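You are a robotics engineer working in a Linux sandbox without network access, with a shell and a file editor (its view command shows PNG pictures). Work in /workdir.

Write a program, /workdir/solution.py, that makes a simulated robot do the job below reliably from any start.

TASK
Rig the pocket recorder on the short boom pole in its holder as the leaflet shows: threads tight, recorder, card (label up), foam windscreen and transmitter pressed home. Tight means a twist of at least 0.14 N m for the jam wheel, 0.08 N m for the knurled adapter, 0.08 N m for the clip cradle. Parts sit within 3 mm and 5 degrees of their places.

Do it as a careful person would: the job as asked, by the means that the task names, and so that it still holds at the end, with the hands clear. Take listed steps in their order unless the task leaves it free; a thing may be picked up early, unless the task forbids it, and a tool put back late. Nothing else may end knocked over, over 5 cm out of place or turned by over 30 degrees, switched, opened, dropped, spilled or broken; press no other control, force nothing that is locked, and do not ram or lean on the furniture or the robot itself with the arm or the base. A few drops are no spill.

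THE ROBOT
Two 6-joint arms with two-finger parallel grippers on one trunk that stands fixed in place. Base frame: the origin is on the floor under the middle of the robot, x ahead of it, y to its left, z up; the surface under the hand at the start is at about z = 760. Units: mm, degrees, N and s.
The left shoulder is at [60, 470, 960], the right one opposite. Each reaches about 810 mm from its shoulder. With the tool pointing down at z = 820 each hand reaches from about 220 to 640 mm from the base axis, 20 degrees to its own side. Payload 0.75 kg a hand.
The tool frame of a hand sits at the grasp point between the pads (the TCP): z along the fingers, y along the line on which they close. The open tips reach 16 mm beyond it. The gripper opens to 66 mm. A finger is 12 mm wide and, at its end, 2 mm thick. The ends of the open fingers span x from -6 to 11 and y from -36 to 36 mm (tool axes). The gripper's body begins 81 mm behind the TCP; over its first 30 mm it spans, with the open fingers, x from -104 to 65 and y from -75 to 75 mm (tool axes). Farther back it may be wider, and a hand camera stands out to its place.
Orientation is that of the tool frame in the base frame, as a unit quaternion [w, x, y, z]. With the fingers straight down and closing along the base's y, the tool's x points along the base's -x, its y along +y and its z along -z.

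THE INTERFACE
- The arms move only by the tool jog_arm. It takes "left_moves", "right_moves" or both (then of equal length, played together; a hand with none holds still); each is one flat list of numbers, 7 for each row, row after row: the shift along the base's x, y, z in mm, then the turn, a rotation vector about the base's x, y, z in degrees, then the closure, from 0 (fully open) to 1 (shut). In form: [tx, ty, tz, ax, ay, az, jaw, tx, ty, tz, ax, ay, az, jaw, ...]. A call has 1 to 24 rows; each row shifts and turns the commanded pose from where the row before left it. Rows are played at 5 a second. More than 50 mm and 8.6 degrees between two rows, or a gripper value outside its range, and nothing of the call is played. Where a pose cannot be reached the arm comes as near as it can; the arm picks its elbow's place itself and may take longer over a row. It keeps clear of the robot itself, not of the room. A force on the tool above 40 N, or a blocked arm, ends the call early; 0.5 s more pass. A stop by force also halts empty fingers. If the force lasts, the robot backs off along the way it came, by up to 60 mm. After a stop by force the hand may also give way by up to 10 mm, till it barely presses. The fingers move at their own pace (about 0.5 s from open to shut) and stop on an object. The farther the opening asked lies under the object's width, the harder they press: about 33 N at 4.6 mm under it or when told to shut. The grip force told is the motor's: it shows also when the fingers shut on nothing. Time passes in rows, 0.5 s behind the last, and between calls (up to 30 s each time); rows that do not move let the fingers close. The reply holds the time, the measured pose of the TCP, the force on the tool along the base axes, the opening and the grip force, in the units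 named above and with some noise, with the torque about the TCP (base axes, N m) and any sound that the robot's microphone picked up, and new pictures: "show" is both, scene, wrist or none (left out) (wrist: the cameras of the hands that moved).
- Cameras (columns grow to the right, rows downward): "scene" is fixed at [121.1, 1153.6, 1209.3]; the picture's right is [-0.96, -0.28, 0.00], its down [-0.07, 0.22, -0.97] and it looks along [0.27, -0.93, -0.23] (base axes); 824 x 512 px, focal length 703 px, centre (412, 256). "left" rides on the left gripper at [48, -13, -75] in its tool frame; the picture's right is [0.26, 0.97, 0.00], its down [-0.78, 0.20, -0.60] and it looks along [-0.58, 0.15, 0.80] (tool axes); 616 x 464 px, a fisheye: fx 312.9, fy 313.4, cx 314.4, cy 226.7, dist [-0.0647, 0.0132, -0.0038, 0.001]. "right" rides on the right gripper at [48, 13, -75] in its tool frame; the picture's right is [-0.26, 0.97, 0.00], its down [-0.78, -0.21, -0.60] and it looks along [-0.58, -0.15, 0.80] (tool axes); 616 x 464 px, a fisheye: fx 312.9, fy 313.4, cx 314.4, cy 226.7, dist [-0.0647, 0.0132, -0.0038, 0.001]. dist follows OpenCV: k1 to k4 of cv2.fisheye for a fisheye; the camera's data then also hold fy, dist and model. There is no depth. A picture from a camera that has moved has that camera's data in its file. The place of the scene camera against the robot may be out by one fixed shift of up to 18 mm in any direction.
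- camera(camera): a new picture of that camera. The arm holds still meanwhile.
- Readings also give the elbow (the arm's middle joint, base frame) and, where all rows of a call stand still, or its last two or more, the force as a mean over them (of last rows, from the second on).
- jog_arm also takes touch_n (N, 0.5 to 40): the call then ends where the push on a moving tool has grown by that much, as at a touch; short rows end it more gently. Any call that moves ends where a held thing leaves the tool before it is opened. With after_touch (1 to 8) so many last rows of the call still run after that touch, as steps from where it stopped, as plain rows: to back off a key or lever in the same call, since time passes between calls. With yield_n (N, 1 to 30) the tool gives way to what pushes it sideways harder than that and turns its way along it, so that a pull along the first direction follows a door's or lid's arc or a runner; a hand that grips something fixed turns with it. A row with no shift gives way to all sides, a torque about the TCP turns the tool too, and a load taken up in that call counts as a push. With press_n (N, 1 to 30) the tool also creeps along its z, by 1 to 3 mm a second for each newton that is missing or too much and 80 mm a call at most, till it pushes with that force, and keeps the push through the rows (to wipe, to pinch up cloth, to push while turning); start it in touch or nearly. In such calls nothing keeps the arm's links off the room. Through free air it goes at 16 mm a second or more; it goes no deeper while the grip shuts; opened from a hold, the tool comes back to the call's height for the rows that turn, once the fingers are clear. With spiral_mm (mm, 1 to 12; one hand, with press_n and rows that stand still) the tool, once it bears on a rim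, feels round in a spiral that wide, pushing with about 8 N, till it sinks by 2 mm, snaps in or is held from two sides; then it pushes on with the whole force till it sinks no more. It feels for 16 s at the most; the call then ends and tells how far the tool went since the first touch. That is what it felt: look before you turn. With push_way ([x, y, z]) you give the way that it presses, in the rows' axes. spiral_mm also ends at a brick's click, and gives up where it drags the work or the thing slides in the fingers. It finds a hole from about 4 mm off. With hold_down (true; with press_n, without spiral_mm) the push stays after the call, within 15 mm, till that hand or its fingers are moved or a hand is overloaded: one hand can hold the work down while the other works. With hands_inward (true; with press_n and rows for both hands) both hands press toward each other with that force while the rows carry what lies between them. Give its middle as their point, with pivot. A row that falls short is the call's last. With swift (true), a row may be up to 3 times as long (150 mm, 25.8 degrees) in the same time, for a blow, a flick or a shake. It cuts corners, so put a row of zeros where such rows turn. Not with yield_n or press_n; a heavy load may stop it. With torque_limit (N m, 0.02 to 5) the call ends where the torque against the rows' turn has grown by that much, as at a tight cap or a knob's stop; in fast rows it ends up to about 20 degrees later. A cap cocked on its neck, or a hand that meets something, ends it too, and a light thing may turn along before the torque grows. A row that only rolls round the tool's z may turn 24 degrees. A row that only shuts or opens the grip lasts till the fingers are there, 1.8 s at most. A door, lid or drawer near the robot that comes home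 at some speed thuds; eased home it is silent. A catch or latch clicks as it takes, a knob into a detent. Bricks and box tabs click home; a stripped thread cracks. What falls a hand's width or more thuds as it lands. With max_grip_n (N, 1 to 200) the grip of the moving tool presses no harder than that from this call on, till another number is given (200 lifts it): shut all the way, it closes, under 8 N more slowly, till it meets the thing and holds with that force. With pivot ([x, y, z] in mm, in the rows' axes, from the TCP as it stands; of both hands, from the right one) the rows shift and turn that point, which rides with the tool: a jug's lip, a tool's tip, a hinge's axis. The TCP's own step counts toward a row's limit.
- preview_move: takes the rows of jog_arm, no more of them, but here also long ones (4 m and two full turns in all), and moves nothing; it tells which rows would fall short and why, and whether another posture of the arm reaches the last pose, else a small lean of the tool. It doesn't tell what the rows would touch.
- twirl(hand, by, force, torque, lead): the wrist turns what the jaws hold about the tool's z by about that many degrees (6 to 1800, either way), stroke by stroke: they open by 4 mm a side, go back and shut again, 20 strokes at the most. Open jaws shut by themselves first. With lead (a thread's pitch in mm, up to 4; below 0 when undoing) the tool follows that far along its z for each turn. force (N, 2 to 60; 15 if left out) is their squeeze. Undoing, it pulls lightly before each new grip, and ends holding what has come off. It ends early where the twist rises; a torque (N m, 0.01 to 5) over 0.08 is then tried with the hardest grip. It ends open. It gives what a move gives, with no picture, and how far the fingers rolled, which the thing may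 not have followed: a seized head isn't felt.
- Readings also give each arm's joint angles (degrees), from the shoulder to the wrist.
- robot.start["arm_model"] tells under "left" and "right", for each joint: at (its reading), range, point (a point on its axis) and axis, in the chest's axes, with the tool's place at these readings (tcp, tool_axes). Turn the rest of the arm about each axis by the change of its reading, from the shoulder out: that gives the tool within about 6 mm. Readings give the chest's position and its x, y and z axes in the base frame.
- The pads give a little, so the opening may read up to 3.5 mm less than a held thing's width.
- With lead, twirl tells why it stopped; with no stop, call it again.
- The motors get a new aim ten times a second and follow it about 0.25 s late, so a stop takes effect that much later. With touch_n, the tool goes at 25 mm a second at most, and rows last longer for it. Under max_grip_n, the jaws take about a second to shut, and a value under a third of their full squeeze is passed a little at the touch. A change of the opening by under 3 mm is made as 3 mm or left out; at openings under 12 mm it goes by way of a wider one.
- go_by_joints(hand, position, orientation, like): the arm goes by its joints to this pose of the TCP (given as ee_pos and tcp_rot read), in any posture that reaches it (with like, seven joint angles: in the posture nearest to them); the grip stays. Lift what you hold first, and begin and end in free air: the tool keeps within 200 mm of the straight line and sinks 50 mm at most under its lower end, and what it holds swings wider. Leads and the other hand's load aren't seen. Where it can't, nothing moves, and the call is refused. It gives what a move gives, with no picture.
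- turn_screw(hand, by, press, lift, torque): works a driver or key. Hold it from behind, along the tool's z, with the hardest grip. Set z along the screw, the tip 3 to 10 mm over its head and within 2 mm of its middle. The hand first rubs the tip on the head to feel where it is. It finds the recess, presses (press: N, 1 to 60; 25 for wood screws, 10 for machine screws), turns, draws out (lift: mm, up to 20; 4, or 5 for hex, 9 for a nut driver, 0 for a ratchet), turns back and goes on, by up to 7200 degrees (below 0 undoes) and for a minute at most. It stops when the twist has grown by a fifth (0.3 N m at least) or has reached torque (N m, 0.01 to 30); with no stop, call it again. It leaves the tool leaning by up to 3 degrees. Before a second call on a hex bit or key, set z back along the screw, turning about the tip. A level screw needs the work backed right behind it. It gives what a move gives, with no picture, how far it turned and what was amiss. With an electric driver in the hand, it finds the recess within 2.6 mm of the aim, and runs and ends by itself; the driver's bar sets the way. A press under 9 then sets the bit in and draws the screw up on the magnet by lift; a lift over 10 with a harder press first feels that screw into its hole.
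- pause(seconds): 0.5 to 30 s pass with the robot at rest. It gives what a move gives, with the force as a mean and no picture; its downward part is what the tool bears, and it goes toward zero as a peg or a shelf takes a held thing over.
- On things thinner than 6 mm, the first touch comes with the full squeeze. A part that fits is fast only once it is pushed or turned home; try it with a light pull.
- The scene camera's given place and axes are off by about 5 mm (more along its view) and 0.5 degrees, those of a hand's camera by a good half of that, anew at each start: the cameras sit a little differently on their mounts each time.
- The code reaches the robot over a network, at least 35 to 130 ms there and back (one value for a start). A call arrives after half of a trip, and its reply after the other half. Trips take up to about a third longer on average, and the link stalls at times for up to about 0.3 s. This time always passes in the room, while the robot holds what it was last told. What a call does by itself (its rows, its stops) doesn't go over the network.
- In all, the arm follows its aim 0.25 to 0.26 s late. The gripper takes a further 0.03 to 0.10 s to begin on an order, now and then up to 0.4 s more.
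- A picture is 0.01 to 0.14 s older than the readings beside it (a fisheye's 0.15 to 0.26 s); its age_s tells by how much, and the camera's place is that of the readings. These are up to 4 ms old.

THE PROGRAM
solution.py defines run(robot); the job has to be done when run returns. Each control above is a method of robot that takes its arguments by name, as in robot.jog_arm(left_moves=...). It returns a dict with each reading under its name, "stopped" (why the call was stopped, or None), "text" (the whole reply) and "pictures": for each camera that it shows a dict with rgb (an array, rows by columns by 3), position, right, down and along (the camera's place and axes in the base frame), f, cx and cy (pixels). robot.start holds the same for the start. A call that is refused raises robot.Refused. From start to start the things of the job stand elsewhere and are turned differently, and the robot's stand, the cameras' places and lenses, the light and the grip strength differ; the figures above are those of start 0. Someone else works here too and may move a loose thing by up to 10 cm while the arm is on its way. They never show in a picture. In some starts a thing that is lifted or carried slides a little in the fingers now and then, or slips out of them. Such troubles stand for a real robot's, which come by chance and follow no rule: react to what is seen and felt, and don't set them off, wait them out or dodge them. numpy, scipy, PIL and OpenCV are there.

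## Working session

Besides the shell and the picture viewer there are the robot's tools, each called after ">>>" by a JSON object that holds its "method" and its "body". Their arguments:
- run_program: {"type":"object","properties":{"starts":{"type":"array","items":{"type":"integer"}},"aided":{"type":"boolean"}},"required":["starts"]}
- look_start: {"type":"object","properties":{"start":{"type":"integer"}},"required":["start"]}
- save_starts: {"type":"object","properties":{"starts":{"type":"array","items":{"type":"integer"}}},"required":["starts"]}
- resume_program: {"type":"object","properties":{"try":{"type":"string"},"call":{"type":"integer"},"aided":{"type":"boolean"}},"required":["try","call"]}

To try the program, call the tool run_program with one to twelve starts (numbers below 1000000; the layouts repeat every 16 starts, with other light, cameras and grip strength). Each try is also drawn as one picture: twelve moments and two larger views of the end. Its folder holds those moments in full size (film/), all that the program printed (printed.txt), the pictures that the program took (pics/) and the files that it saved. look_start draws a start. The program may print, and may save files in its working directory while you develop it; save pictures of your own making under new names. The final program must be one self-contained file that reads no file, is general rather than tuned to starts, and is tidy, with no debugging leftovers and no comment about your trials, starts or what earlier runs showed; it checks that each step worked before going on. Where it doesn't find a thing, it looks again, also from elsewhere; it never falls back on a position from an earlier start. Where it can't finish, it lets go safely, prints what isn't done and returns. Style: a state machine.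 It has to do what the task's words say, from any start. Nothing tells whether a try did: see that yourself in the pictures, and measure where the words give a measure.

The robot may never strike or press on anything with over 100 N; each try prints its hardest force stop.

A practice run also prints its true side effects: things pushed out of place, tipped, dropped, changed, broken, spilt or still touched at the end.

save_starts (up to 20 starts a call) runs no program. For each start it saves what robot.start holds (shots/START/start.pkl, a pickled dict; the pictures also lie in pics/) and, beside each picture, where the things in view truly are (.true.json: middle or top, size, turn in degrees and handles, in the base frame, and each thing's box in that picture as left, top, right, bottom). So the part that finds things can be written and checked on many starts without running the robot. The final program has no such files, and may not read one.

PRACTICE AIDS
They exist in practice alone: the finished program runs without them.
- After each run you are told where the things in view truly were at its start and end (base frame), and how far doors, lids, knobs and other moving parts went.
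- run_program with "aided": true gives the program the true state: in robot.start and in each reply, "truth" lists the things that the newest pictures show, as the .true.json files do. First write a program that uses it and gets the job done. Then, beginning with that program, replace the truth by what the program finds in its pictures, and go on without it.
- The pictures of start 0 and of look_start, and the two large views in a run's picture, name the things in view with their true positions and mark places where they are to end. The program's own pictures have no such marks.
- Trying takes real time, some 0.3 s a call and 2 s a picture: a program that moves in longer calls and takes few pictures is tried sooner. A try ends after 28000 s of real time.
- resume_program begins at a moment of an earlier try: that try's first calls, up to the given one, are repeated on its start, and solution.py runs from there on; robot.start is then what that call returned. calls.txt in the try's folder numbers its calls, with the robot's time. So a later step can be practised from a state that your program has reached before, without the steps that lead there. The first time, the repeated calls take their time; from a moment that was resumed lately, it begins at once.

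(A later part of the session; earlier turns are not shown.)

```bash
cd /workdir; cat src/60_bench*; cat src/70_handling*
```

```text
# ----------------------------------------------------------------------------------------------------------------------
# Moving about over the board, and looking at it
# ----------------------------------------------------------------------------------------------------------------------
SIGHT = unit([-0.25, 0.0, 0.97])


def tool_turns(azimuth, lean, spin):
    """Tool orientations that point down, leaned toward an azimuth; without spin the camera is on the near side."""
    return about(2, azimuth) @ about(1, 180.0 - np.asarray(lean, float)) @ about(2, spin)


def spaced(waypoints, kinematics, step):
    """Postures along straight joint moves, no more than `step` mm apart at the tool."""
    path = []
    for first, second in zip(waypoints, waypoints[1:]):
        probe = kinematics.forward(first + np.linspace(0, 1, 9)[:, None] * (second - first))
        moves = small_steps(probe[:-1], probe[1:])
        length = 8 * max(norm(moves[:, :3]).max(), 5.6 * norm(moves[:, 3:]).max(), 0.45 * np.abs(second - first).max())
        count = int(length / step) + 1
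        path += list(first + np.arange(1, count + 1)[:, None] / count * (second - first))


class Bench:
    """The board with what is known to lie on it, and the two hands. One hand works while the other is parked."""

    def __init__(self, robot):
        self.board = find_board(robot.start)
        self.hands = {side: Hand(robot, side, self.board) for side in ("right", "left")}
        self.parts, self.upset, self.searches = {}, set(), dict.fromkeys(WIDTHS, 0)
        self.fixtures = boxes_at(np.eye(4), [((-150, 150), (-450, 450), (0, 40)), ((20, 150), (-80, 420), (0, 105))])
        self.random = np.random.default_rng(0)
        self.out = {"right", "left"}

    def boxes(self, *without):
        boxes = surroundings(self.board) + self.fixtures
        for name, frame in self.parts.items():
            if name not in without:
                boxes = boxes + boxes_at(frame, BOUNDS[name])
        return boxes

    def balls(self, hand, jaw=None):
        balls = hand_balls(max(hand.gap, jaw or 0.0))
        return np.vstack([balls, load_balls(hand.load, hand.seat)]) if hand.load else balls

    def route(self, hand, goal, jaw=None):
        """Waypoints to a posture: straight if there is room, else the shortest detour overhead that is found."""
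        calibration, balls, boxes = hand.calibration, self.balls(hand, jaw), self.boxes()
        ends = calibration.modelled(np.array([hand.q, goal]), calibration.terms)
        tight = room_for(ends, balls, boxes)

        def spare(waypoints):
            frames = calibration.modelled(spaced(waypoints, hand.kinematics, 12.0), calibration.terms)
            away = norm(frames[:, None, :3, 3] - ends[:, :3, 3])
            return (room_for(frames, balls, boxes) - np.minimum(28.0, (0.8 * tight - 1.0 + 0.2 * away).min(axis=1))).min()

        def lifted(index, height):
            shift = height * np.r_[self.random.normal((-0.3, 0.0), 0.35), 1.0]
            q = calibration.joints(shifted(ends[index], shift))
            return np.clip(q, *(hand.kinematics.limits + (5.0, -5.0)).T)

        options = [[hand.q, goal]]
        for height in np.repeat((25.0, 50.0, 80.0, 120.0, 170.0), 4):
            first, second = lifted(0, height), lifted(1, height)
            options += [[hand.q, first, goal], [hand.q, second, goal], [hand.q, first, second, goal]]
        best = (-1e3, None)
        for waypoints in options:
            if len(waypoints) > 2 and (np.ptp(np.array(waypoints)[:, 3::2], axis=0)
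                                       > np.abs(goal - hand.q)[3::2] + 90.0).any():
                continue
            if len(waypoints) == 2 or hand.kinematics.slack(np.array(waypoints[1:-1])).min() > -5.0:
                best = max(best, (spare(waypoints), waypoints), key=lambda option: option[0])
                if best[0] >= 0.0:
                    break
        if best[0] < -8.0:
            raise Trouble("no free way")
        return best[1]

    def travel(self, hand, goal, jaw=None):
        """Go to a posture through free air, with the other hand out of the way."""
        for side in self.out - {hand.side}:
            self.park(self.hands[side])
        self.out = {hand.side}
        self.go(hand, goal, jaw)

    def go(self, hand, goal, jaw=None):
        path = spaced(self.route(hand, goal, jaw), hand.kinematics, 40.0)
        before = np.vstack([hand.q, path])[-2]
        if not hand.follow(np.vstack([path[:-1], before + np.array([[0.6], [0.9], [1.0]]) * (goal - before)]), jaw):
            raise Trouble("the %s arm was stopped: %s" % (hand.side, hand.stopped))

    def park(self, hand):
        outward = 1.0 if hand.side == "left" else -1.0
        self.go(hand, hand.kinematics.backward(pose((330.0, 560.0 * outward, 1030.0), tool_turns(0.0, 0.0, 0.0))))

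    def viewpoint(self, hand, target, distance, elevation=60.0, unlike=(), toward=None, without=()):
        """A posture that shows a point between the fingers, seen from about that elevation or along `toward`."""
        count = 1500
        turns = tool_turns(self.random.uniform(-180, 180, count), 85.0 * np.sqrt(self.random.uniform(0, 1, count)),
                           self.random.uniform(-180, 180, count))
        sights = turns @ SIGHT
        eyes = target - distance * sights
        frames = pose(eyes - turns @ hand.calibration.mount[:3, 3], turns)
        q = hand.calibration.joints(frames)
        if toward is None:
            cost = np.abs(np.degrees(np.arcsin(-sights[:, 2])) - elevation)
        else:
            cost = np.degrees(np.arccos(np.clip(sights @ unit(toward), -1.0, 1.0)))
        cost = cost + 0.08 * np.abs(q - hand.q).max(axis=1) + 0.04 * np.abs(q[:, 3::2]).max(axis=1)
        for eye in unlike:
            cost += 1.3 * np.maximum(0.0, 40.0 - np.degrees(np.arccos(np.clip(sights @ unit(target - eye), -1.0, 1.0))))
        good = np.flatnonzero((hand.kinematics.slack(q) > 4.0) & (q[:, 4] > 20.0))
        good = good[room_for(frames[good], self.balls(hand), self.boxes()) > 22.0]
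        if not len(good):
            return None, 1e3
        lines = target - sights[good, None] * np.linspace(15.0, distance, 20)[:, None]
        cost[good] += 60.0 * (clearance(lines, 0.0, self.boxes(*without)) < 2.0)
        best = good[np.argmin(cost[good])]
        return q[best], cost[best]

    def view(self, target, distance, hand=None, cells=0, **wishes):
        """A picture of a point, by the given hand or else by the one that is better placed."""
        for _ in range(3):
            choices = []
            for other in [hand] if hand else self.hands.values():
                q, cost = self.viewpoint(other, np.asarray(target, float), distance, **wishes)
                choices.append((cost + 15.0 * (other.side not in self.out), other, q))
            _, chosen, q = min(choices, key=lambda choice: choice[0])
            if q is None:
                distance *= 1.2
                continue
            try:
                self.travel(chosen, q)
                return chosen.look(cells)
            except Lost:
                raise
            except Trouble as trouble:
                print("on the way to a view: %s" % trouble)
        raise Trouble("no place to look from")

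    def anchor(self, hand):
        """Tie an arm to the board with a picture of the board's corner on its side."""
        end = 1.0 if hand.side == "left" else -1.0
        for x, y, distance in ((-60, 340, 270), (-90, 360, 240), (0, 330, 300), (-100, 300, 270), (40, 360, 250)):
            picture = self.view((x, y * end, 0.0), distance, hand, cells=4, elevation=80.0)
            if picture.located:
                hand.find_fingers(picture)
                return picture
        raise Trouble("the board's grid was not recognised")

    def survey(self):
        """Pictures of the whole board from both hands."""
        pictures = []
        for side, end in (("left", 1.0), ("right", -1.0)):
            hand = self.hands[side]
            if not hand.calibration.sightings:
                pictures.append(self.anchor(hand))
            middle = np.clip(-self.board[1], -100.0, 100.0)
            for x, share in ((30, 0.0), (-50, 0.25), (0, 0.5), (-50, 0.75), (10, 1.0)):
                y = 370.0 * end + share * (middle - 370.0 * end)
                pictures.append(self.view((x, y, 0.0), 260.0, hand, elevation=68.0,
                                          unlike=[picture.frame[:3, 3] for picture in pictures[-1:]]))
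                if pictures[-1].located and len(hand.calibration.seats) < 4:
                    hand.find_fingers(pictures[-1])
        return [picture for picture in pictures if picture.located]

    def covers(self, *without):
        return [(SHAPES[name], frame) for name, frame in self.parts.items() if name not in without]

    def take_stock(self):
        """Find the holder, the parts and the wooden blocks."""
        pictures = self.survey()
        self.board = np.mean([hand.calibration.terms[:3] for hand in self.hands.values()], axis=0)
        holder = find_holder(pictures)
        note('holder', holder.frame[:3, 3], round(holder.quality, 2), len(pictures))
        if holder.quality < 0.2:
            raise Trouble("the pole's holder was not found")
        self.parts = {"holder": holder.frame, "stud": flat(*holder.frame[:2, 3], 0.0, 0.0)}
        for name in ("wheel", "transmitter", "cradle", "recorder", "foam", "adapter", "card"):
            fit = search(name, pictures, self.covers(), Evidence(pictures, main_colour(name), self.covers()), EVERYWHERE)
            note('stock', name, fit and (fit.frame[:3, 3], round(fit.merit, 2)))
            if fit and fit.merit > 0.3:
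                self.parts[name] = fit.frame
        self.fixtures = find_blocks(pictures, self.covers())

    def views(self, target, distance, count=2, earlier=(), **wishes):
        """Pictures of a point from different sides."""
        pictures = list(earlier)
        for _ in range(count):
            pictures.append(self.view(target, distance, unlike=[picture.frame[:3, 3] for picture in pictures], **wishes))
        return pictures

    def refit(self, name, pictures, shift=3.0, yaw=6.0):
        """Correct the place of a part from new pictures. False if it is not there."""
        guess = self.parts[name]
        fit = Fit(pictures, SHAPES[name], guess, lying_spread(guess, shift, yaw), (14, 10, 7, 5, 3, 2, 2), self.covers(name))
        note('refit', name, step_to(guess, fit.frame), round(fit.quality, 2), round(fit.seen, 2), off_truth(self, name, fit.frame))
        if fit.quality < 0.35 or fit.seen < 0.25:
            return False
        self.parts[name] = squared_up(name, fit.frame)
        return True

    def spot_part(self, name, pictures, region, least):
        """Search pictures for a part, and take note of its place if it is there. One that fell may lie on the holder."""
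        fallen, covers = name in self.upset, self.covers(name)
        pole = [(SHAPES["holder"][1:], self.parts["holder"])] * (name in ("cradle", "recorder", "foam"))
        on_holder = (blackness if name == "cradle" else main_colour(name), pole + self.covers(name, "holder"))
        for likeness, masks in [(main_colour(name), covers)] + [on_holder] * fallen:
            fit = search(name, pictures, covers, Evidence(pictures, likeness, masks), region, fallen)
            note('find', name, region.sum(), fit and (fit.frame[:3, 3], fit.frame[2, :3], round(float(fit.merit), 2), off_truth(self, name, fit.frame)))
            if fit and fit.merit > least:
                self.parts[name] = squared_up(name, fit.frame)
                return True
        return False

    def find(self, name):
        """Look for a loose part: where it was last, then round that place, then all over the board."""
        unsearched, least = EVERYWHERE.copy(), max(0.28, BELIEVED[name] - 0.06 * self.searches[name])
        for attempt in range(5):
            if name in self.parts:
                spot = apply(self.parts[name], middle_of(name))
                pictures = self.views(spot, 175.0, 2 + (name in self.upset), without=(name,))
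                if spot[2] > STUD_SHOULDER and self.refit(name, pictures):
                    return
                away = norm(MAP - spot[:2])
                if self.spot_part(name, pictures, away < 35.0, least):
                    self.parts[name] = right_way_round(name, pictures, self.parts[name], self.covers(name))
                    return self.find_front(name)
                if attempt > 0 and name in self.upset:
                    unsearched &= away > 20.0
                self.upset.update([name] * (attempt > 0))
                pictures = self.views(spot * (1, 1, 0), 290.0, 3, pictures, elevation=70.0, without=(name,))
                if self.spot_part(name, pictures, unsearched & (away < 200.0), 0.8 * least):
                    continue
                del self.parts[name]
            self.upset.add(name)
            self.spot_part(name, self.survey(), unsearched, 0.7 * least)
        self.searches[name] += 1
        raise Trouble("the %s was not found" % name)

    def find_front(self, name):
        """The outlines do not tell where the foam's mouth and the labels are: look for them on both sides.
        If only one side can be seen well, and is blank, the other is the front."""
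        if name not in FRONTS or (name == "card" and self.parts[name][2, 2] < 0.9) or (
                name == "transmitter" and name not in self.upset):
            return
        spot, facing = FRONTS[name]
        sides, eyes, blank = [self.parts[name], flipped(name, self.parts[name], np.cross(facing, EX))], [[], []], [0.0, 0.0]
        for side in (0, 1, 0, 1):
            frame = sides[side]
            middle, outward = apply(frame, spot), frame[:3, :3] @ facing
            if outward[2] < -0.7:
                continue
            picture = self.view(middle, 150.0, toward=-outward - 0.8 * EZ, without=(name,), unlike=eyes[side])
            eyes[side].append(picture.frame[:3, 3])
            fit = Fit([picture], SHAPES[name][:1], frame, lying_spread(frame, 1.5, 3.0), covers=self.covers(name))
            squarely = unit(picture.frame[:3, 3] - middle) @ outward
            note('squarely', round(squarely, 2))
            if squarely > 0.3 and shows_front(name, picture, fit.frame):
                self.parts[name] = frame
                return
            blank[side] = max(blank[side], squarely)
        if min(blank) > min(0.5, max(blank) - 0.15):
            raise Trouble("the front of the %s was not seen" % name)
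        self.parts[name] = sides[np.argmin(blank)]
# ----------------------------------------------------------------------------------------------------------------------
# Taking parts, and setting them down where another grip is needed
# ----------------------------------------------------------------------------------------------------------------------
< truncated lines 269-325 >
...ns, 3.0)
    plug_hidden = np.clip((10.0 - apply(tools, [CAMERA_PLACE])[:, 0, 2]) / 25.0, 0.0, None)
    return tools, np.abs(lean - 70.0) / 60.0 + plug_hidden


def turning_grips(name):
    """More ways to hold a part that has fallen, good only for laying it down anew: (tool frames, width) for each."""
    families = []
    for point, axis, width in PINCH_POINTS[name]:
        sense, angle, _ = corners((1, -1), np.arange(0, 360, 6), (0,)).T
        turns = np.roll(np.eye(3), axis - 1, axis=0) @ about(2, 90.0 - 90.0 * sense) @ about(1, angle)
        if name == "card":
            turns = turns[np.abs(turns[:, 1, 2]) > 0.7]
        families.append((pinches(point, turns, -2.0 - 4.0 * np.abs(turns[:, 1, 0]) if name == "card" else 4.0), width))
    return families


def jaw_for(width):
    return min(OPEN, width + 16.0)


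class Handler(Bench):
    def __init__(self, robot):
        super().__init__(robot)
        self.holds, self.slides = {}, dict.fromkeys(WIDTHS, 0)

    def ease(self, hand, tools, jaw, boxes):
        """How comfortably a hand passes through rows of tool frames (... x steps x 4 x 4): -inf if it cannot."""
        q = hand.calibration.joints(tools)
        slack = hand.kinematics.slack(q).min(axis=-1)
        good = (slack > 3.0) & (np.abs(np.diff(q, axis=-2)).max(axis=(-1, -2)) < 60.0)
        ease = np.full(slack.shape, -np.inf)
        if good.any():
            balls = hand_balls(jaw)
            balls[:, 3] += np.clip((TIP - balls[:, 2] - 10.0) / 12.0, 0.0, 6.0)
            room = room_for(tools[good], balls, boxes[1:]).min(axis=-1) - 1.5
            floor = room_for(tools[good], balls, boxes[:1]).min(axis=-1)
            elbow, wrist = q[good][..., 2].min(axis=-1) - hand.kinematics.crank, q[good][..., 4].min(axis=-1)
            ease[good] = np.where((room > 0.0) & (floor > 0.0), np.minimum(slack[good] / 12.0, 1.5) + np.minimum(room / 6.0, 1.0)
                                  + np.minimum(wrist / 40.0, 0.7) - np.maximum(0.0, 45.0 - elbow) / 15.0, -np.inf)
        return ease

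    def ease_of_taking(self, hand, name, frames, tools, width):
        """The same for taking a part from each of some places (or leaving it there) by each of some grips.
        The fingers come from above and close as level as the part lies; only the card's faces may be taken flat."""
        at = frames[:, None] @ tools
        askew = norm(frames[:, 2, :3] - nearest_up(name, frames))[:, None]
        usable = ((np.abs(at[..., 2, 1]) < 0.1 + askew) & (at[..., 2, 2] < -0.2)) | (width == WIDTHS["card"])
        at, ease = at[usable], np.full(usable.shape, -np.inf)
        steps = np.stack([at @ pose((0.0, 0.0, -50.0)), at, shifted(at, (0.0, 0.0, 35.0))], axis=1)
        boxes = self.boxes(name, "recorder" if name == "card" else name)
        ease[usable] = self.ease(hand, steps, jaw_for(width), boxes) - (1.0 + at[:, 2, 2])
        return ease

    def free_places(self, name, lying):
        """Frames in which a part that was `lying` so could be left, and how much each is worse than the best."""
        ups, places, costs = UPS[name][:1 + (name == "adapter")] * (name != "card"), [], []
        if name in self.upset and name not in ("wheel", "adapter"):
            ups = np.unique(ups + ON_END.get(name, []) + [nearest_up(name, lying)], axis=0)
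        for up in ups:
            frames = resting(name, up, self.random.uniform(-1.0, 1.0, (1200, 2)) * BOARD_HALF,
                             self.random.uniform(-180.0, 180.0, 1200))
            points = apply(frames, inner_points(name))
            room = np.minimum(clearance(points, 0.0, self.boxes(name)[1:]),
                              20.0 + (BOARD_HALF - np.abs(points[..., :2])).min(axis=(1, 2)))
            best = np.argsort(-np.minimum(room, 30.0), kind="stable")[:200]
            places += list(frames[best[room[best] > min(24.0, room.max() - 8.0)]])
            costs += [1.0 * (norm(up - np.array(UPS[name])).min() > 0.1)] * (len(places) - len(costs))
        if name == "card":
            shelves = [swung(SHELF, apply(SHELF, middle_of(name)), yaw * EZ) for yaw in (0.0, 8.0, -8.0)]
            places += list(self.parts["recorder"] @ np.array(shelves + [flipped(name, shelf, EZ) for shelf in shelves]))
            costs += [0.0, 0.5, 0.5] * 2
        return np.array(places), np.array(costs)

    def plan(self, name, ways, without=()):
        """How to get a part along one of several ways (frames x steps): (hand, grip, width, way, None) if one grip
        will do, else (hand, grip, width, None, place) for the first of the places where it has to be set down."""
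        (tools, cost), width, here = grips(name), WIDTHS[name], self.parts[name][None]
        boxes, at_goal, best = self.boxes(name, *without), {}, (-np.inf, None)
        for hand in self.hands.values():
            ease = self.ease(hand, ways[None] @ tools[:, None, None], width + 8.0, boxes) - cost[:, None]
            total, at_goal[hand] = ease + self.ease_of_taking(hand, name, here, tools, width).T, ease.max(axis=1)
            grip, way = np.unravel_index(total.argmax(), total.shape)
            if total[grip, way] > best[0]:
                best = (total[grip, way], (hand, tools[grip], width, ways[way], None))
        if best[0] > 3.5 or (name == "card" and best[1]):
            return best[1]
        places, costs = self.free_places(name, here[0])
        families = [(tools, width)] + turning_grips(name) * (name in self.upset)
        tables = [(hand, *family, self.ease_of_taking(hand, name, np.concatenate([here, places]), *family))
                  for family in families for hand in self.hands.values()]
        worth = np.max([(ease[1:] + at_goal[hand]).max(axis=1) for hand, _, _, ease in tables[:2]], axis=0)
        for _ in range(4):
            for hand, tools, width, ease in tables:
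                leaving = (worth - costs - 1.8)[:, None] + 0.25 * (ease[1:] - 3.0)
                total = leaving.max(axis=0) + 0.25 * (ease - 3.0)
                worth, grip = np.maximum(worth, total[1:].max(axis=1)), total[0].argmax()
                if total[0, grip] > best[0]:
                    best = (total[0, grip], (hand, tools[grip], width, None, places[leaving[:, grip].argmax()]))
        if best[1] is None:
            raise Trouble("no grip reaches the " + name)
        return best[1]

    def inspect(self, hand, carried=False):
        """Look how the load sits in the fingers; a large change is believed only if it fits clearly better.
        A load that has been `carried` may have slid far."""
        def fit_from(seat, shift, angle, reaches):
            return Fit([picture], pieces, picture.tool @ seat,
                       loose_in_world(seat, (shift, 0.5, shift), (angle / 3.5, angle, angle / 3.5), pad), reaches, covers)

        def support(seat):
            edges = Edges(picture, pieces, picture.tool @ seat, 8)
            return edges.strength.sum() / (edges.count + 30.0) if edges.count else 0.0

        def slid(seat, since):
            change = seat @ inverse(since)
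            return norm(apply(change, pad) - pad), norm(turn_of(change[:3, :3]))

        def merit(fit):
            return fit.quality - np.dot(slid(inverse(picture.tool) @ fit.frame, before), (0.002, 0.0015))

        def better(fit, seats, margin):
            other = max((fit_from(seat, 3.0, 6.0, (14, 9, 6, 4, 3, 2, 2)) for seat in seats), key=merit)
            note('   tight/wide', round(fit.quality, 2), round(other.quality, 2), round(other.seen, 2), step_to(fit.frame, other.frame))
            return other if merit(other) > merit(fit) + margin and other.seen > 0.5 * fit.seen else fit

        picture, name, before, pad = hand.look(), hand.load, hand.seat, np.array([PAD, 0.0, 10.0])
        squash = max(0.0, 1.0 - (hand.gap + 1.4) / hand.width) * before[1, :3] ** 2
        pieces = held_pieces(name, squash, unit(apply(inverse(before), hand.calibration.mount[:3, 3]) - middle_of(name)))
        covers = self.covers("holder", "stud", "wheel", "adapter") if name in ("card", "transmitter") else ()
        fit = fit_from(before, 1.0, 2.2, (5, 3, 2, 2))
        fit = better(fit, [shifted(before, shift) for shift in 4.0 * np.array([0 * EX, EX, -EX, EZ, -EZ])], 0.07)
        if carried and fit.quality < 0.55:
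            angles = np.arange(-24, 25, 12) if name == "foam" else np.arange(-60, 61, 12)
            seats = [shifted(swung(before, pad, angle * EY), (x, 0.0, z))
                     for x, z, angle in corners(np.arange(-12, 13, 4), np.arange(-8, 17, 4), angles)]
            fit = better(fit, sorted(seats, key=support)[-12:], 0.09 + 0.04 * self.slides[name])
        note('inspect', name, step_to(before, inverse(picture.tool) @ fit.frame), round(fit.quality, 2), round(fit.seen, 2), hand.gap, off_truth(self, name, fit.frame))
        if fit.quality > 0.25:
            hand.seat = inverse(picture.tool) @ fit.frame
        if carried and np.any(np.array(slid(hand.seat, hand.meant_seat)) > SLIDES.get(name, (6.0, 12.0))):
            self.slides[name] += 1
            raise Slid("the %s has slid in the fingers" % name)
        return picture

    def take(self, hand, name, grip, width):
        """Close the fingers on a part where a last picture shows it."""
        self.travel(hand, hand.calibration.joints(self.parts[name] @ grip @ pose((0.0, 0.0, -50.0))), OPEN)
        if not self.refit(name, [hand.look()]):
            raise Trouble("the %s is no longer where it was" % name)
        goal, pad = self.parts[name] @ grip, np.array([PAD, 0.0, TIP - 5.0])
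        near = goal @ pose((0.0, 0.0, -22.0))
        hand.slide(near, jaw=jaw_for(width))
        hand.settle(near, pad, goal[:3, 1], across=3.0, along=1.2)
        hand.slide(goal, 5.0)
        hand.settle(goal, pad, EZ, across=1.6, along=1.0)
        note('take', name, hand.miss(goal, pad), hand.force)
        if norm(hand.miss(goal, pad)[:3]) > 5.0:
            raise Trouble("the fingers did not get round the " + name)
        by_edges = name == "card" and width > WIDTHS[name]
        for _ in range(2 * by_edges):
            hand.plunge(shifted(goal, -4.5 * EZ), pad, -EZ, force=0.5)
        hand.grip(0.0, 6.0 if by_edges else 15.0 if name == "foam" else 200.0)
        if not hand.holds(name, width):
            raise Trouble("the fingers missed the " + name)
        hand.load, hand.width, hand.taken_from = name, width, self.parts.pop(name)
        hand.seat = inverse(hand.tool) @ hand.taken_from
        hand.seat[1, 3] = inverse(grip)[1, 3]
        hand.meant_seat = hand.seat if by_edges else inverse(grip)

    def release(self, hand):
        name = hand.load
        hand.relax()
        self.parts[name], hand.load = squared_up(name, hand.part), None
        hand.grip(min(OPEN, hand.width + 12.0))
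        self.withdraw(hand)

    def withdraw(self, hand, back=45.0):
        """Draw the open fingers back along themselves, or as near to that as the wrist allows."""
        tool = hand.tool
        paths = [hand.line(shifted(tool, length * unit(rise * EZ - tool[:3, 2])))
                 for length in (back, 0.6 * back) for rise in (0.0, 0.6, 2.0)]
        slacks = np.array([hand.kinematics.slack(path).min() for path in paths])
        hand.follow(paths[np.argmax(np.minimum(slacks, 0.0))])

    def set_down(self, hand, place):
        def over(height):
            return shifted(place, height * EZ) @ inverse(hand.seat)

        self.travel(hand, hand.calibration.joints(over(25.0)))
        self.inspect(hand)
        hand.slide(over(7.0), 5.0)
        hand.settle(over(5.0), np.array([PAD, 0.0, TIP]), across=0.8, tries=3)
        hand.slide(over(-0.8), 3.0, free=False)
        self.release(hand)

    def fetch(self, name, ways, without=()):
        """Get a part into a hand that can take it along one of the ways. Gives that hand and way."""
        for hand in self.hands.values():
            if hand.load == name and name in self.holds:
                ease = self.ease(hand, ways @ inverse(hand.seat), WIDTHS[name] + 8.0, self.boxes(name, *without))
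                return hand, ways[ease.argmax()]
            if hand.load:
                self.put_away(hand)
        self.holds.pop(name, None)
        for _ in range(6):
            self.find(name)
            hand, grip, width, way, place = self.plan(name, ways, without)
            note('plan', name, hand.side, 'grip', grip[:3, 2], grip[:3, 0], width, 'relay' if way is None else 'direct', None if place is None else (place[:3, 3], place[2, :3]))
            self.take(hand, name, grip, width)
            if way is not None:
                self.holds[name] = hand, grip
            hand.slide(shifted(hand.tool, (0.0, 0.0, 35.0)), 7.0)
            self.inspect(hand, carried=True)
            if way is not None:
                return hand, way
            self.set_down(hand, place)
        raise Trouble("found no good grip on the " + name)

    def put_away(self, hand):
        """Set the load down close by, as near to its resting attitude as the hand can bring it, or where it was."""
        def lowest(frames):
            return apply(frames, solid_points(name))[..., 2].min(axis=1)

        name, best = hand.load, (-np.inf, None)
        free, costs = self.free_places(name, hand.taken_from)
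        for angle in (0.0, 12.0, -12.0, 25.0, -25.0, 40.0, -40.0)[:1 if name == "card" else None]:
            places = free @ swung(np.eye(4), middle_of(name), angle * hand.seat[1, :3])
            places[:, 2, 3] += lowest(free) - lowest(places)
            ease = self.ease_of_taking(hand, name, places, inverse(hand.seat)[None], hand.width)[:, 0]
            score = ease - costs - 0.004 * norm(places[:, :3, 3] - hand.part[:3, 3]) - abs(angle) / 8.0
            best = max(best, (score.max(), places[score.argmax()]), key=lambda option: option[0])
        self.set_down(hand, shifted(hand.taken_from, 4.0 * EZ) if best[1] is None else best[1])

    def let_go(self, keep):
        """After trouble: set down what is held, unless it is to be kept, and bring the open hand into free air."""
        for side in list(self.out):
            hand = self.hands[side]
            try:
                if hand.load and hand.holds(hand.load, hand.width):
                    if keep:
                        continue
                    self.put_away(hand)
            except Trouble as trouble:
                print("while setting down: %s" % trouble)
            if hand.load:
                self.parts[hand.load], hand.load = resting(hand.load, UPS[hand.load][0], hand.part[:2, 3], 0.0), None
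            try:
                hand.relax()
                hand.grip(min(OPEN, hand.gap + 12.0))
                self.withdraw(hand)
                hand.grip(OPEN)
            except Trouble as trouble:
                print("while letting go: %s" % trouble)

    def clear_hands(self):
        for side in list(self.out):
            try:
                self.park(self.hands[side])
            except Trouble:
                self.withdraw(self.hands[side], 60.0)
```

```bash
cd /workdir; sed -n 1,62p src/70_handling*; cat src/50_room*; cat src/55_hand*
```

```text
# ----------------------------------------------------------------------------------------------------------------------
# Taking parts, and setting them down where another grip is needed
# ----------------------------------------------------------------------------------------------------------------------
PAD, TIP = 4.0, 15.5
CAMERA_PLACE = (48.0, 0.0, -75.0)
# How far a part may shift and turn in the fingers before it has to be taken anew.
SLIDES = {"card": (np.inf, np.inf), "foam": (10.0, 20.0)}
# Where a fallen part can be pinched, along which of its axes, and how wide it is there.
PINCH_POINTS = {"wheel": [((0, 0, 4.6), 0, 47.0)], "adapter": [],
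                "cradle": [((0, -30, 27), 0, 58.4), ((0, 0, 9.7), 2, 19.5)],
                "recorder": [((0, 8, 15), 0, 52.0), ((0, 8, 15.1), 2, 30.2)],
                "card": [((0, 0, z), 0, 24.0) for z in (16, 9, 26)] + [((x, 0, 16), 2, 32.0) for x in (0, -6)],
                "foam": [((0, 0, 24), 0, 58.0), ((0, 0, 24), 1, 42.6)],
                "transmitter": [((0, 0, 31), 0, 20.0), ((0, 0, 31), 1, 16.2)]}
# A part gets from one side to another by way of standing on its end.
ON_END = {"cradle": [EY], "recorder": [EY], "foam": [EZ], "transmitter": [-EZ]}
# A card that lies flat is laid on the recorder with its end sticking out, to be taken by its faces.
SHELF = pose((3.0, 27.5, 31.5), np.column_stack([EY, EZ, EX]))


def pinches(point, turns, bite):
    """Tool frames with the pads at a point and the finger tips `bite` mm beyond it."""
    pad = np.stack(np.broadcast_arrays(PAD, 0.0, TIP - np.asarray(bite, float)), axis=-1)
    return pose(point - (turns @ pad[..., None])[..., 0], turns)


def ring_grips(turns, low, high):
    """Grips round an upright cylinder between two heights, with the finger tips just over the lower one."""
    upright, sideways = np.abs(turns[..., 2, 2]), np.abs(turns[..., 2, 0])
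    height = np.minimum(high - 2.0, low + 1.2 + 5.0 * upright + 5.0 * sideways)
    bite = np.maximum((height - low - 1.2 - 5.0 * sideways) / upright, 1.5)
    return pinches(np.multiply.outer(height, EZ), turns, bite)


def grips(name):
    """The ways to hold a part, as tool frames in the part's axes, and how much each is worse than the best."""
    def family(azimuths, leans):
        azimuth, lean, spin = corners(azimuths, leans, (0.0, 180.0)).T
        return tool_turns(azimuth, lean, spin), np.abs(lean)

    if name == "wheel":
        turns, lean = family(np.arange(0, 360, 15), np.arange(0, 50, 8))
        return ring_grips(turns, 0.0, WHEEL_HEIGHT), lean / 45.0
    if name == "adapter":
        turns, lean = map(np.concatenate, zip(family(np.arange(0, 360, 30), (0, 10, 20, 30, 40)),
                                              family((-90, 90), np.r_[44:60:3, 60:140:10])))
        return pinches(9.0 * EZ, turns, 6.0), np.maximum(lean / 60.0, (lean - 45.0) / 8.0)
    if name == "cradle":
        turns, lean = family((90, -90), np.arange(0, 62, 4))
        return pinches((0.0, -22.0, 27.0), turns, 5.0), lean / 45.0
    if name == "recorder":
        turns, lean = family((90, -90), np.arange(0, 50, 4))
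        return pinches((0.0, -3.0, 18.0), turns, 8.0), lean / 45.0
    if name == "card":
        turns, lean = family((0, 180), np.arange(0, 50, 4))
        return pinches((0.0, 0.0, 28.0), turns, 3.0), lean / 40.0
    turns, lean = family((-90, 90), np.arange(36, 140, 4))
    if name == "foam":
        return pinches((0.0, 0.0, 28.0), turns, 7.0), np.abs(lean - 75.0) / 60.0
    tools = pinches((0.0, 0.0, 36.0), turns, 3.0)
    plug_hidden = np.clip((10.0 - apply(tools, [CAMERA_PLACE])[:, 0, 2]) / 25.0, 0.0, None)
    return tools, np.abs(lean - 70.0) / 60.0 + plug_hidden
# ----------------------------------------------------------------------------------------------------------------------
# What the arms must keep clear of
# ----------------------------------------------------------------------------------------------------------------------
BOUNDS = {"wheel": [((-24, 24), (-10, 10), (0, 9.5)), ((-10, 10), (-24, 24), (0, 9.5)), ((-19, 19), (-19, 19), (0, 9.5))],
          "adapter": [((-9, 9), (-9, 9), (0, 24))],
          "cradle": [((-29.5, 29.5), (-50, -16), (16, 39)), ((-26, 26), (-16, 15), (0, 20)),
                     ((-20, 20), (15, 46), (16, 20))],
          "recorder": [((-26, 26), (-55, 55), (0, 31)), ((-21, 21), (55, 82), (3, 27))],
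          "card": [((-12, 12), (-1, 1), (0, 32))],
          "foam": [((-29, 29), (-21, 21), (0, 48))],
          "transmitter": [((-10, 10), (-8, 8), (14, 54)), ((-2, 2), (-2, 2), (0, 14))],
          "holder": [((-55, 55), (-54, 310), (0, 8.5)), ((-17, 17), (-14, 120), (0, 59)), ((-22, 22), (120, 376), (0, 62))],
          "stud": [((-8.5, 8.5), (-8.5, 8.5), (50, STUD_SHOULDER)), ((-5, 5), (-5, 5), (50, STUD_TOP))]}


def boxes_at(frame, spans):
    """Boxes as (frame of the middle, half sizes)."""
    return [(frame @ pose(np.mean(span, axis=1)), np.ptp(span, axis=1) / 2.0) for span in spans]


def surroundings(board):
    """Table, the things behind the board with the leaning leaflet, and the robot's own stand."""
    return (boxes_at(np.eye(4), [((-2000, 2000), (-2000, 2000), (-200, 0)), ((142, 900), (-2000, 2000), (0, 108))])
            + boxes_at(pose((150, 0, 0), about(1, 18)), [((0, 400), (30, 600), (0, 290))])
            + boxes_at(pose(-board), [((-300, 190), (-700, 700), (0, 850)), ((-60, 170), (-580, -360), (0, 900)),
                                      ((-60, 170), (360, 580), (0, 900))]))


def hand_balls(gap):
    """Balls (x, y, z, radius) in the tool frame that enclose fingers, body and cameras."""
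    half = gap / 2
    fingers = [(0.3, half + 1, 14.5, 1.2), (7.7, half + 1, 14.5, 1.2), (-1, half + 3, 7, 2.7), (8, half + 3, 7, 2.7),
               (-2, half + 5, -1, 4.2), (8, half + 5, -1, 4.2), (-5, half + 8, -14, 6.5), (9, half + 8, -14, 6.5),
               (-10, half + 13, -32, 10), (10, half + 13, -32, 10), (-16, half + 17, -56, 13), (17, half + 16, -52, 13),
               (0, 58, -98, 22), (0, 25, -98, 24), (48, 12, -86, 19)]
    body = [(45, 0, -112, 24), (-82, 0, -104, 25), (-85, 0, -130, 30), (-45, 0, -115, 30), (0, 0, -140, 42),
            (0, 0, -200, 45)]
    return np.array(fingers + [(x, -y, z, r) for x, y, z, r in fingers] + body)


def load_balls(name, seat):
    """Small balls along the edges of a held part, in the tool frame."""
    points = np.vstack([corners(*((low, (low + high) / 2, high) for low, high in span)) for span in BOUNDS[name]])
    return np.c_[apply(seat, points), np.zeros(len(points))]


def clearance(points, radii, boxes):
    """Least gap between sets of balls (... x n x 3) and boxes."""
    columns = np.ascontiguousarray(points.reshape(-1, 3).T, np.float32)
    least = np.full(columns.shape[1], 1e3, np.float32)
    for frame, half in boxes:
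        back = inverse(frame).astype(np.float32)
        beyond = np.abs(back[:3, :3] @ columns + back[:3, 3:]) - half[:, None].astype(np.float32)
        gap = np.sqrt((np.maximum(beyond, 0.0) ** 2).sum(axis=0)) + np.minimum(beyond.max(axis=0), 0.0)
        least = np.minimum(least, gap)
    return (least.reshape(points.shape[:-1]) - radii).min(axis=-1)


def room_for(frames, balls, boxes):
    return clearance(apply(frames, balls[:, :3]), balls[:, 3], boxes)
# ----------------------------------------------------------------------------------------------------------------------
# One arm with its gripper and camera
# ----------------------------------------------------------------------------------------------------------------------
OPEN = 66.0


def sag(q):
    """How far the command must lie from a posture to hold it against gravity."""
    upper, fore, _ = gravity_levers(q)
    none = np.zeros_like(upper)
    return np.stack([none, -0.95 * upper - 0.58 * fore, -0.55 * fore, none, none, none], axis=-1)


def row_between(first, second):
    return np.r_[second[:3, 3] - first[:3, 3], turn_of(second[:3, :3] @ first[:3, :3].T)]


def tolerances(way, across, along, angle):
    """The matrix that scales an error (shift and turn) by what may be missed across a way, along it and in angle."""
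    metric = np.eye(6) / angle
    metric[:3, :3] = np.outer(way, way) / along + (np.eye(3) - np.outer(way, way)) / across
    return metric


class Hand:
    """Friction gives each joint a dead band round its command; every move takes that band up ahead of the joint."""
    PLAY = np.array([0.25, 0.65, 0.52, 0.23, 0.12, 0.28])
    STIFFNESS = np.array([1.2, 3.0, 4.5, 1.8, 1.6, 1.0])
    JUMPINESS, MOST_STRAIN = 0.2, 6.6

    def __init__(self, robot, side, board):
        self.robot, self.side = robot, side
        self.kinematics = Kinematics(robot.start["arm_model"][side], robot.start["chest position"])
        self.calibration = Calibration(self.kinematics, side, board)
        self.sounds = ""
        self.read(robot.start)
        self.aim = self.q + sag(self.q)
        self.jaw = OPEN
        self.squeeze = self.told_squeeze = 200.0
        self.gain = np.ones(3, np.float32)
        self.load, self.width = None, 0.0
        self.seat = self.meant_seat = self.taken_from = np.eye(4)

    def read(self, reply):
        self.time = reply["time"]
        self.angles, self.q = reply[self.side + "_joint angles"], self.kinematics.read(reply, self.side)
        self.gap = reply[self.side + "_finger_gap"]
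        self.pinch = reply[self.side + "_finger_force"]
        self.force = np.array(reply[self.side + "_ft_force"])
        self.moment = np.array(reply[self.side + "_moment"])
        self.stopped, self.text = reply.get("stopped"), reply.get("text", "")
        self.sounds += self.text.partition("heard:")[2].partition("\n")[0]

    @property
    def tool(self):
        return self.calibration.tool(self.q)

    @property
    def part(self):
        return self.tool @ self.seat

    @property
    def twist(self):
        """The torque against a clockwise turn about the vertical, with the friction of the last joint."""
        return (self.moment @ self.tool[:3, 2]) / self.tool[2, 2]

    def joints(self, frames):
        """Readings for tool frames near the present posture, with what the latest picture showed."""
        return self.calibration.joints(inverse(self.calibration.remainder(self.q)) @ frames)

    def send(self, aims, jaw):
        """Play commanded postures, one to a row (more where a row would be too long). True if all were played."""
        steps, last = [], self.aim
        for aim in aims:
            row = row_between(*self.kinematics.forward(np.array([last, aim])))
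            count = int(max(norm(row[:3]) / 44.0, norm(row[3:]) / 8.0, np.abs(aim - last).max() / 14.0)) + 1
            steps += [last + (aim - last) * (k + 1) / count for k in range(count)]
            last = aim
        for first in range(0, len(steps), 24):
            part = steps[first:first + 24]
            frames = self.kinematics.forward(np.array([self.aim] + part))
            rows = [np.r_[row_between(a, b), np.clip(1.0 - jaw / OPEN, 0.0, 1.0)] for a, b in zip(frames, frames[1:])]
            order = {self.side + "_moves": np.ravel(rows).tolist()}
            if self.squeeze != self.told_squeeze:
                order["max_grip_n"] = self.squeeze
            try:
                self.read(self.robot.jog_arm(**order))
            except self.robot.Refused as refusal:
                raise Trouble("a move was refused: %s" % refusal)
            self.aim, self.jaw, self.told_squeeze = part[-1], jaw, self.squeeze
            cut_short = self.stopped or "as far as the arm can" in self.text
            if cut_short:
                self.hold_here()
            if self.load and not self.holds(self.load, self.width):
                raise Lost("the %s slipped out of the fingers" % self.load)
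            if cut_short:
                return False
        return True

    def hold_here(self):
        """A call that was cut short leaves the command unknown: set it so that the arm stays where it is."""
        self.aim = self.q + sag(self.q)
        frame = self.kinematics.forward(self.aim)
        x, y, z, w = Rotation.from_matrix(frame[:3, :3]).as_quat().tolist()
        try:
            self.robot.go_by_joints(hand=self.side, position=frame[:3, 3].tolist(), orientation=[w, x, y, z],
                                    like=self.angles)
        except self.robot.Refused:
            self.aim = self.q + 0.5 * sag(self.q)

    def holds(self, name, width):
        """Whether the opening of the shut fingers is that for a part of this width."""
        return (0.38 * width if name == "foam" else max(0.4, width - 6.0)) < self.gap < width + 3.5

    def strain(self, point, forces):
        """How far the command must run ahead of the joints for a point of the tool to push with these forces."""
        slope = jacobian(lambda q: apply(self.calibration.tool(q), point), self.q)[1]
        return np.degrees(np.asarray(forces, float) @ slope / 1000.0) / self.STIFFNESS

    def strongest(self, point, way):
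        """The hardest push along a way at which the arm does not yet count as blocked."""
        return self.MOST_STRAIN / np.abs(self.strain(point, way)).max()

    def follow(self, path, jaw=None, free=True, rest=0, strain=0.0):
        """Pass through postures, one to a row. In `free` air the outcome corrects what is known of the command."""
        jaw = self.jaw if jaw is None else jaw
        path = np.vstack([self.q, path])
        strain = np.broadcast_to(strain, path[1:].shape)
        ways, anchor, way = [], self.q, np.zeros(6)
        for q in path[1:]:
            moving = np.abs(q - anchor) > 0.1
            way, anchor = np.where(moving, np.sign(q - anchor), way), np.where(moving, q, anchor)
            ways.append(way)
        aims = list(path[1:] + sag(path[1:]) + np.array(ways) * self.PLAY + strain)
        aims = [self.q + sag(self.q) + 0.7 * ways[0] * self.PLAY + strain[0]] + aims + aims[-1:] * rest
        done = self.send(aims, jaw)
        if done and free:
            offset = self.aim - self.q - sag(self.q)
            went = way * (self.q - path[0]) > 0.15
            lash = np.where(went | (np.ptp(path, axis=0) > 2.0), way * self.PLAY, np.clip(offset, -self.PLAY, self.PLAY))
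            self.aim = self.aim + 0.7 * (lash - offset)
        return done

    def line(self, goal, step=10.0, angle=4.0):
        """Postures along the straight way of the tool to a frame."""
        start = self.tool
        change = step_to(start, goal)
        count = int(max(norm(change[:3]) / step, norm(change[3:]) / angle)) + 1
        return self.joints(np.array([nudged(start, change * (k + 1) / count) for k in range(count)]))

    def slide(self, goal, step=10.0, **options):
        path = self.line(goal, step)
        if self.kinematics.slack(path).min() < -8.0:
            raise Trouble("out of reach")
        return self.follow(path, **options)

    def miss(self, goal, point):
        return small_steps(self.tool @ pose(point), goal @ pose(point))

    def steering(self, point, metric, errors):
        """Joint steps that undo errors of a point of the tool. The large joints jerk, so few of them are used."""
        here = self.tool @ pose(point)
        slope = metric @ jacobian(lambda q: small_steps(here, self.calibration.tool(q) @ pose(point)), self.q)[1]
        errors, choices = np.atleast_2d(errors) @ metric, []
        for used in corners((0, 1), (0, 1), (0, 1)):
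            part = slope * np.r_[used, 1, 1, 1]
            steps = errors @ part @ np.linalg.inv(part.T @ part + 0.05 * np.eye(6))
            jerks = (norm(part.T[:3]) ** 2).sum() * self.JUMPINESS ** 2 / 2
            choices.append((np.mean(norm(errors - steps @ part.T) ** 2) + jerks, steps))
        return min(choices, key=lambda choice: choice[0])[1]

    def settle(self, goal, point=np.zeros(3), way=EZ, across=0.8, along=1.5, angle=1.5, tries=6):
        """Bring a point of the tool to its place within the tolerances across and along a way."""
        metric = tolerances(way, across, along, angle)
        for _ in range(tries):
            error = self.miss(goal, point)
            if norm(metric @ error) < 1.2:
                return True
            if not self.follow(self.q + self.steering(point, metric, error), rest=1):
                return False
        return norm(metric @ self.miss(goal, point)) < 2.0

    def plunge(self, goal, point, way, circles=(), force=0.0):
        """Press a point of the tool along a way toward its place, then rub round it in circles of these radii."""
        error = self.miss(goal, point)
        side = unit(np.cross(way, EX if abs(way[0]) < 0.8 else EY))
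        rubs = [np.r_[radius * turn(way * angle) @ side, 0, 0, 0] for radius in circles for angle in range(0, 360, 45)]
        errors = np.array([0.5 * error, error] + [error + rub for rub in rubs] + [error] * bool(rubs))
        return self.follow(self.q + self.steering(point, tolerances(way, 0.4, 1.5, 2.0), errors), free=False, rest=1,
                           strain=self.strain(point, force * way))

    def push(self, goal, point, way, force, lead=1.5):
        """Push a point of the tool along the line that leads to its place, with about that force."""
        ahead = self.miss(goal, point)[:3] @ way
        target = self.joints(shifted(goal, (lead - ahead) * way))
        self.follow([target], free=False, rest=2, strain=self.strain(point, force * way))
        return self.miss(goal, point)[:3] @ way

    def relax(self):
        """Stop pushing on whatever the tool touches."""
        self.follow([self.q], free=False)

    def wait(self, rows=1):
        return self.send([self.aim] * rows, self.jaw)

    def grip(self, jaw, squeeze=200.0):
        """Work the fingers and wait until they stand."""
        self.jaw = jaw
        if jaw < self.gap:
            self.squeeze = squeeze
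        for _ in range(4):
            before = self.gap
            self.wait(2)
            pressing = jaw < self.gap and self.pinch > 0.7 * min(squeeze, 22.0)
            if pressing or abs(self.gap - jaw) < 1.5 or abs(self.gap - before) < 0.4:
                break
        self.squeeze = squeeze

    def look(self, cells=0):
        """A picture with the camera's true pose: from the grid where it shows, else from the joints."""
        self.wait(2)
        picture = Picture(self.robot.camera(camera=self.side)["pictures"][self.side])
        picture.frame = self.tool @ self.calibration.mount
        picture.fingers = picture.hidden = paint(picture, finger_pieces(self.gap), self.tool, 14 if cells else 3)
        if self.load:
            picture.hidden = picture.hidden | paint(picture, SHAPES[self.load], self.tool @ self.seat, 8)
        green = is_green(picture.soft) & (picture.hidden == 0)
        if green.sum() > 8000:
            self.gain = (BOARD_GREEN / np.median(picture.soft[green], axis=0)).astype(np.float32)
        grid = GridFit(picture, picture.frame)
        if grid.solve(cells):
            doubt = 1.0 + 2.0 * (len(self.calibration.sightings) < 6)
            away = small_steps(picture.frame, grid.frame)
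            if cells or (norm(away[:3]) < 5.0 * doubt and norm(away[3:]) < 1.5 * doubt):
                self.calibration.add_sighting(self.q, grid.frame, grid.information)
                picture.frame, picture.located = self.tool @ self.calibration.mount, True
                if grid.support > 400:
                    picture.frame = grid.frame
        picture.soft = picture.soft * self.gain
        picture.hidden = picture.fingers
        picture.tool = picture.frame @ inverse(self.calibration.mount)
        return picture

    def find_fingers(self, picture):
        """Learn from the edges of the open fingers how the camera sits on the tool."""
        masked, picture.hidden = picture.hidden, np.zeros_like(picture.hidden)
        camera = inverse(self.calibration.mount)
        fingers = [Piece(apply(camera, piece.points), "dark") for piece in finger_pieces(self.gap)[:2]]
        fit = Fit([picture], fingers, picture.frame, loose(4.0, 0.5), (24, 16, 10, 6, 4, 3, 2, 2))
        picture.hidden = masked
        if fit.quality > 0.3:
            mount = inverse(fit.frame @ camera) @ picture.frame
            axes = np.kron(np.eye(2), mount[:3, :3])
            self.calibration.add_seat(mount, axes @ np.linalg.inv(fit.spread) @ axes.T)
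        return fit
```

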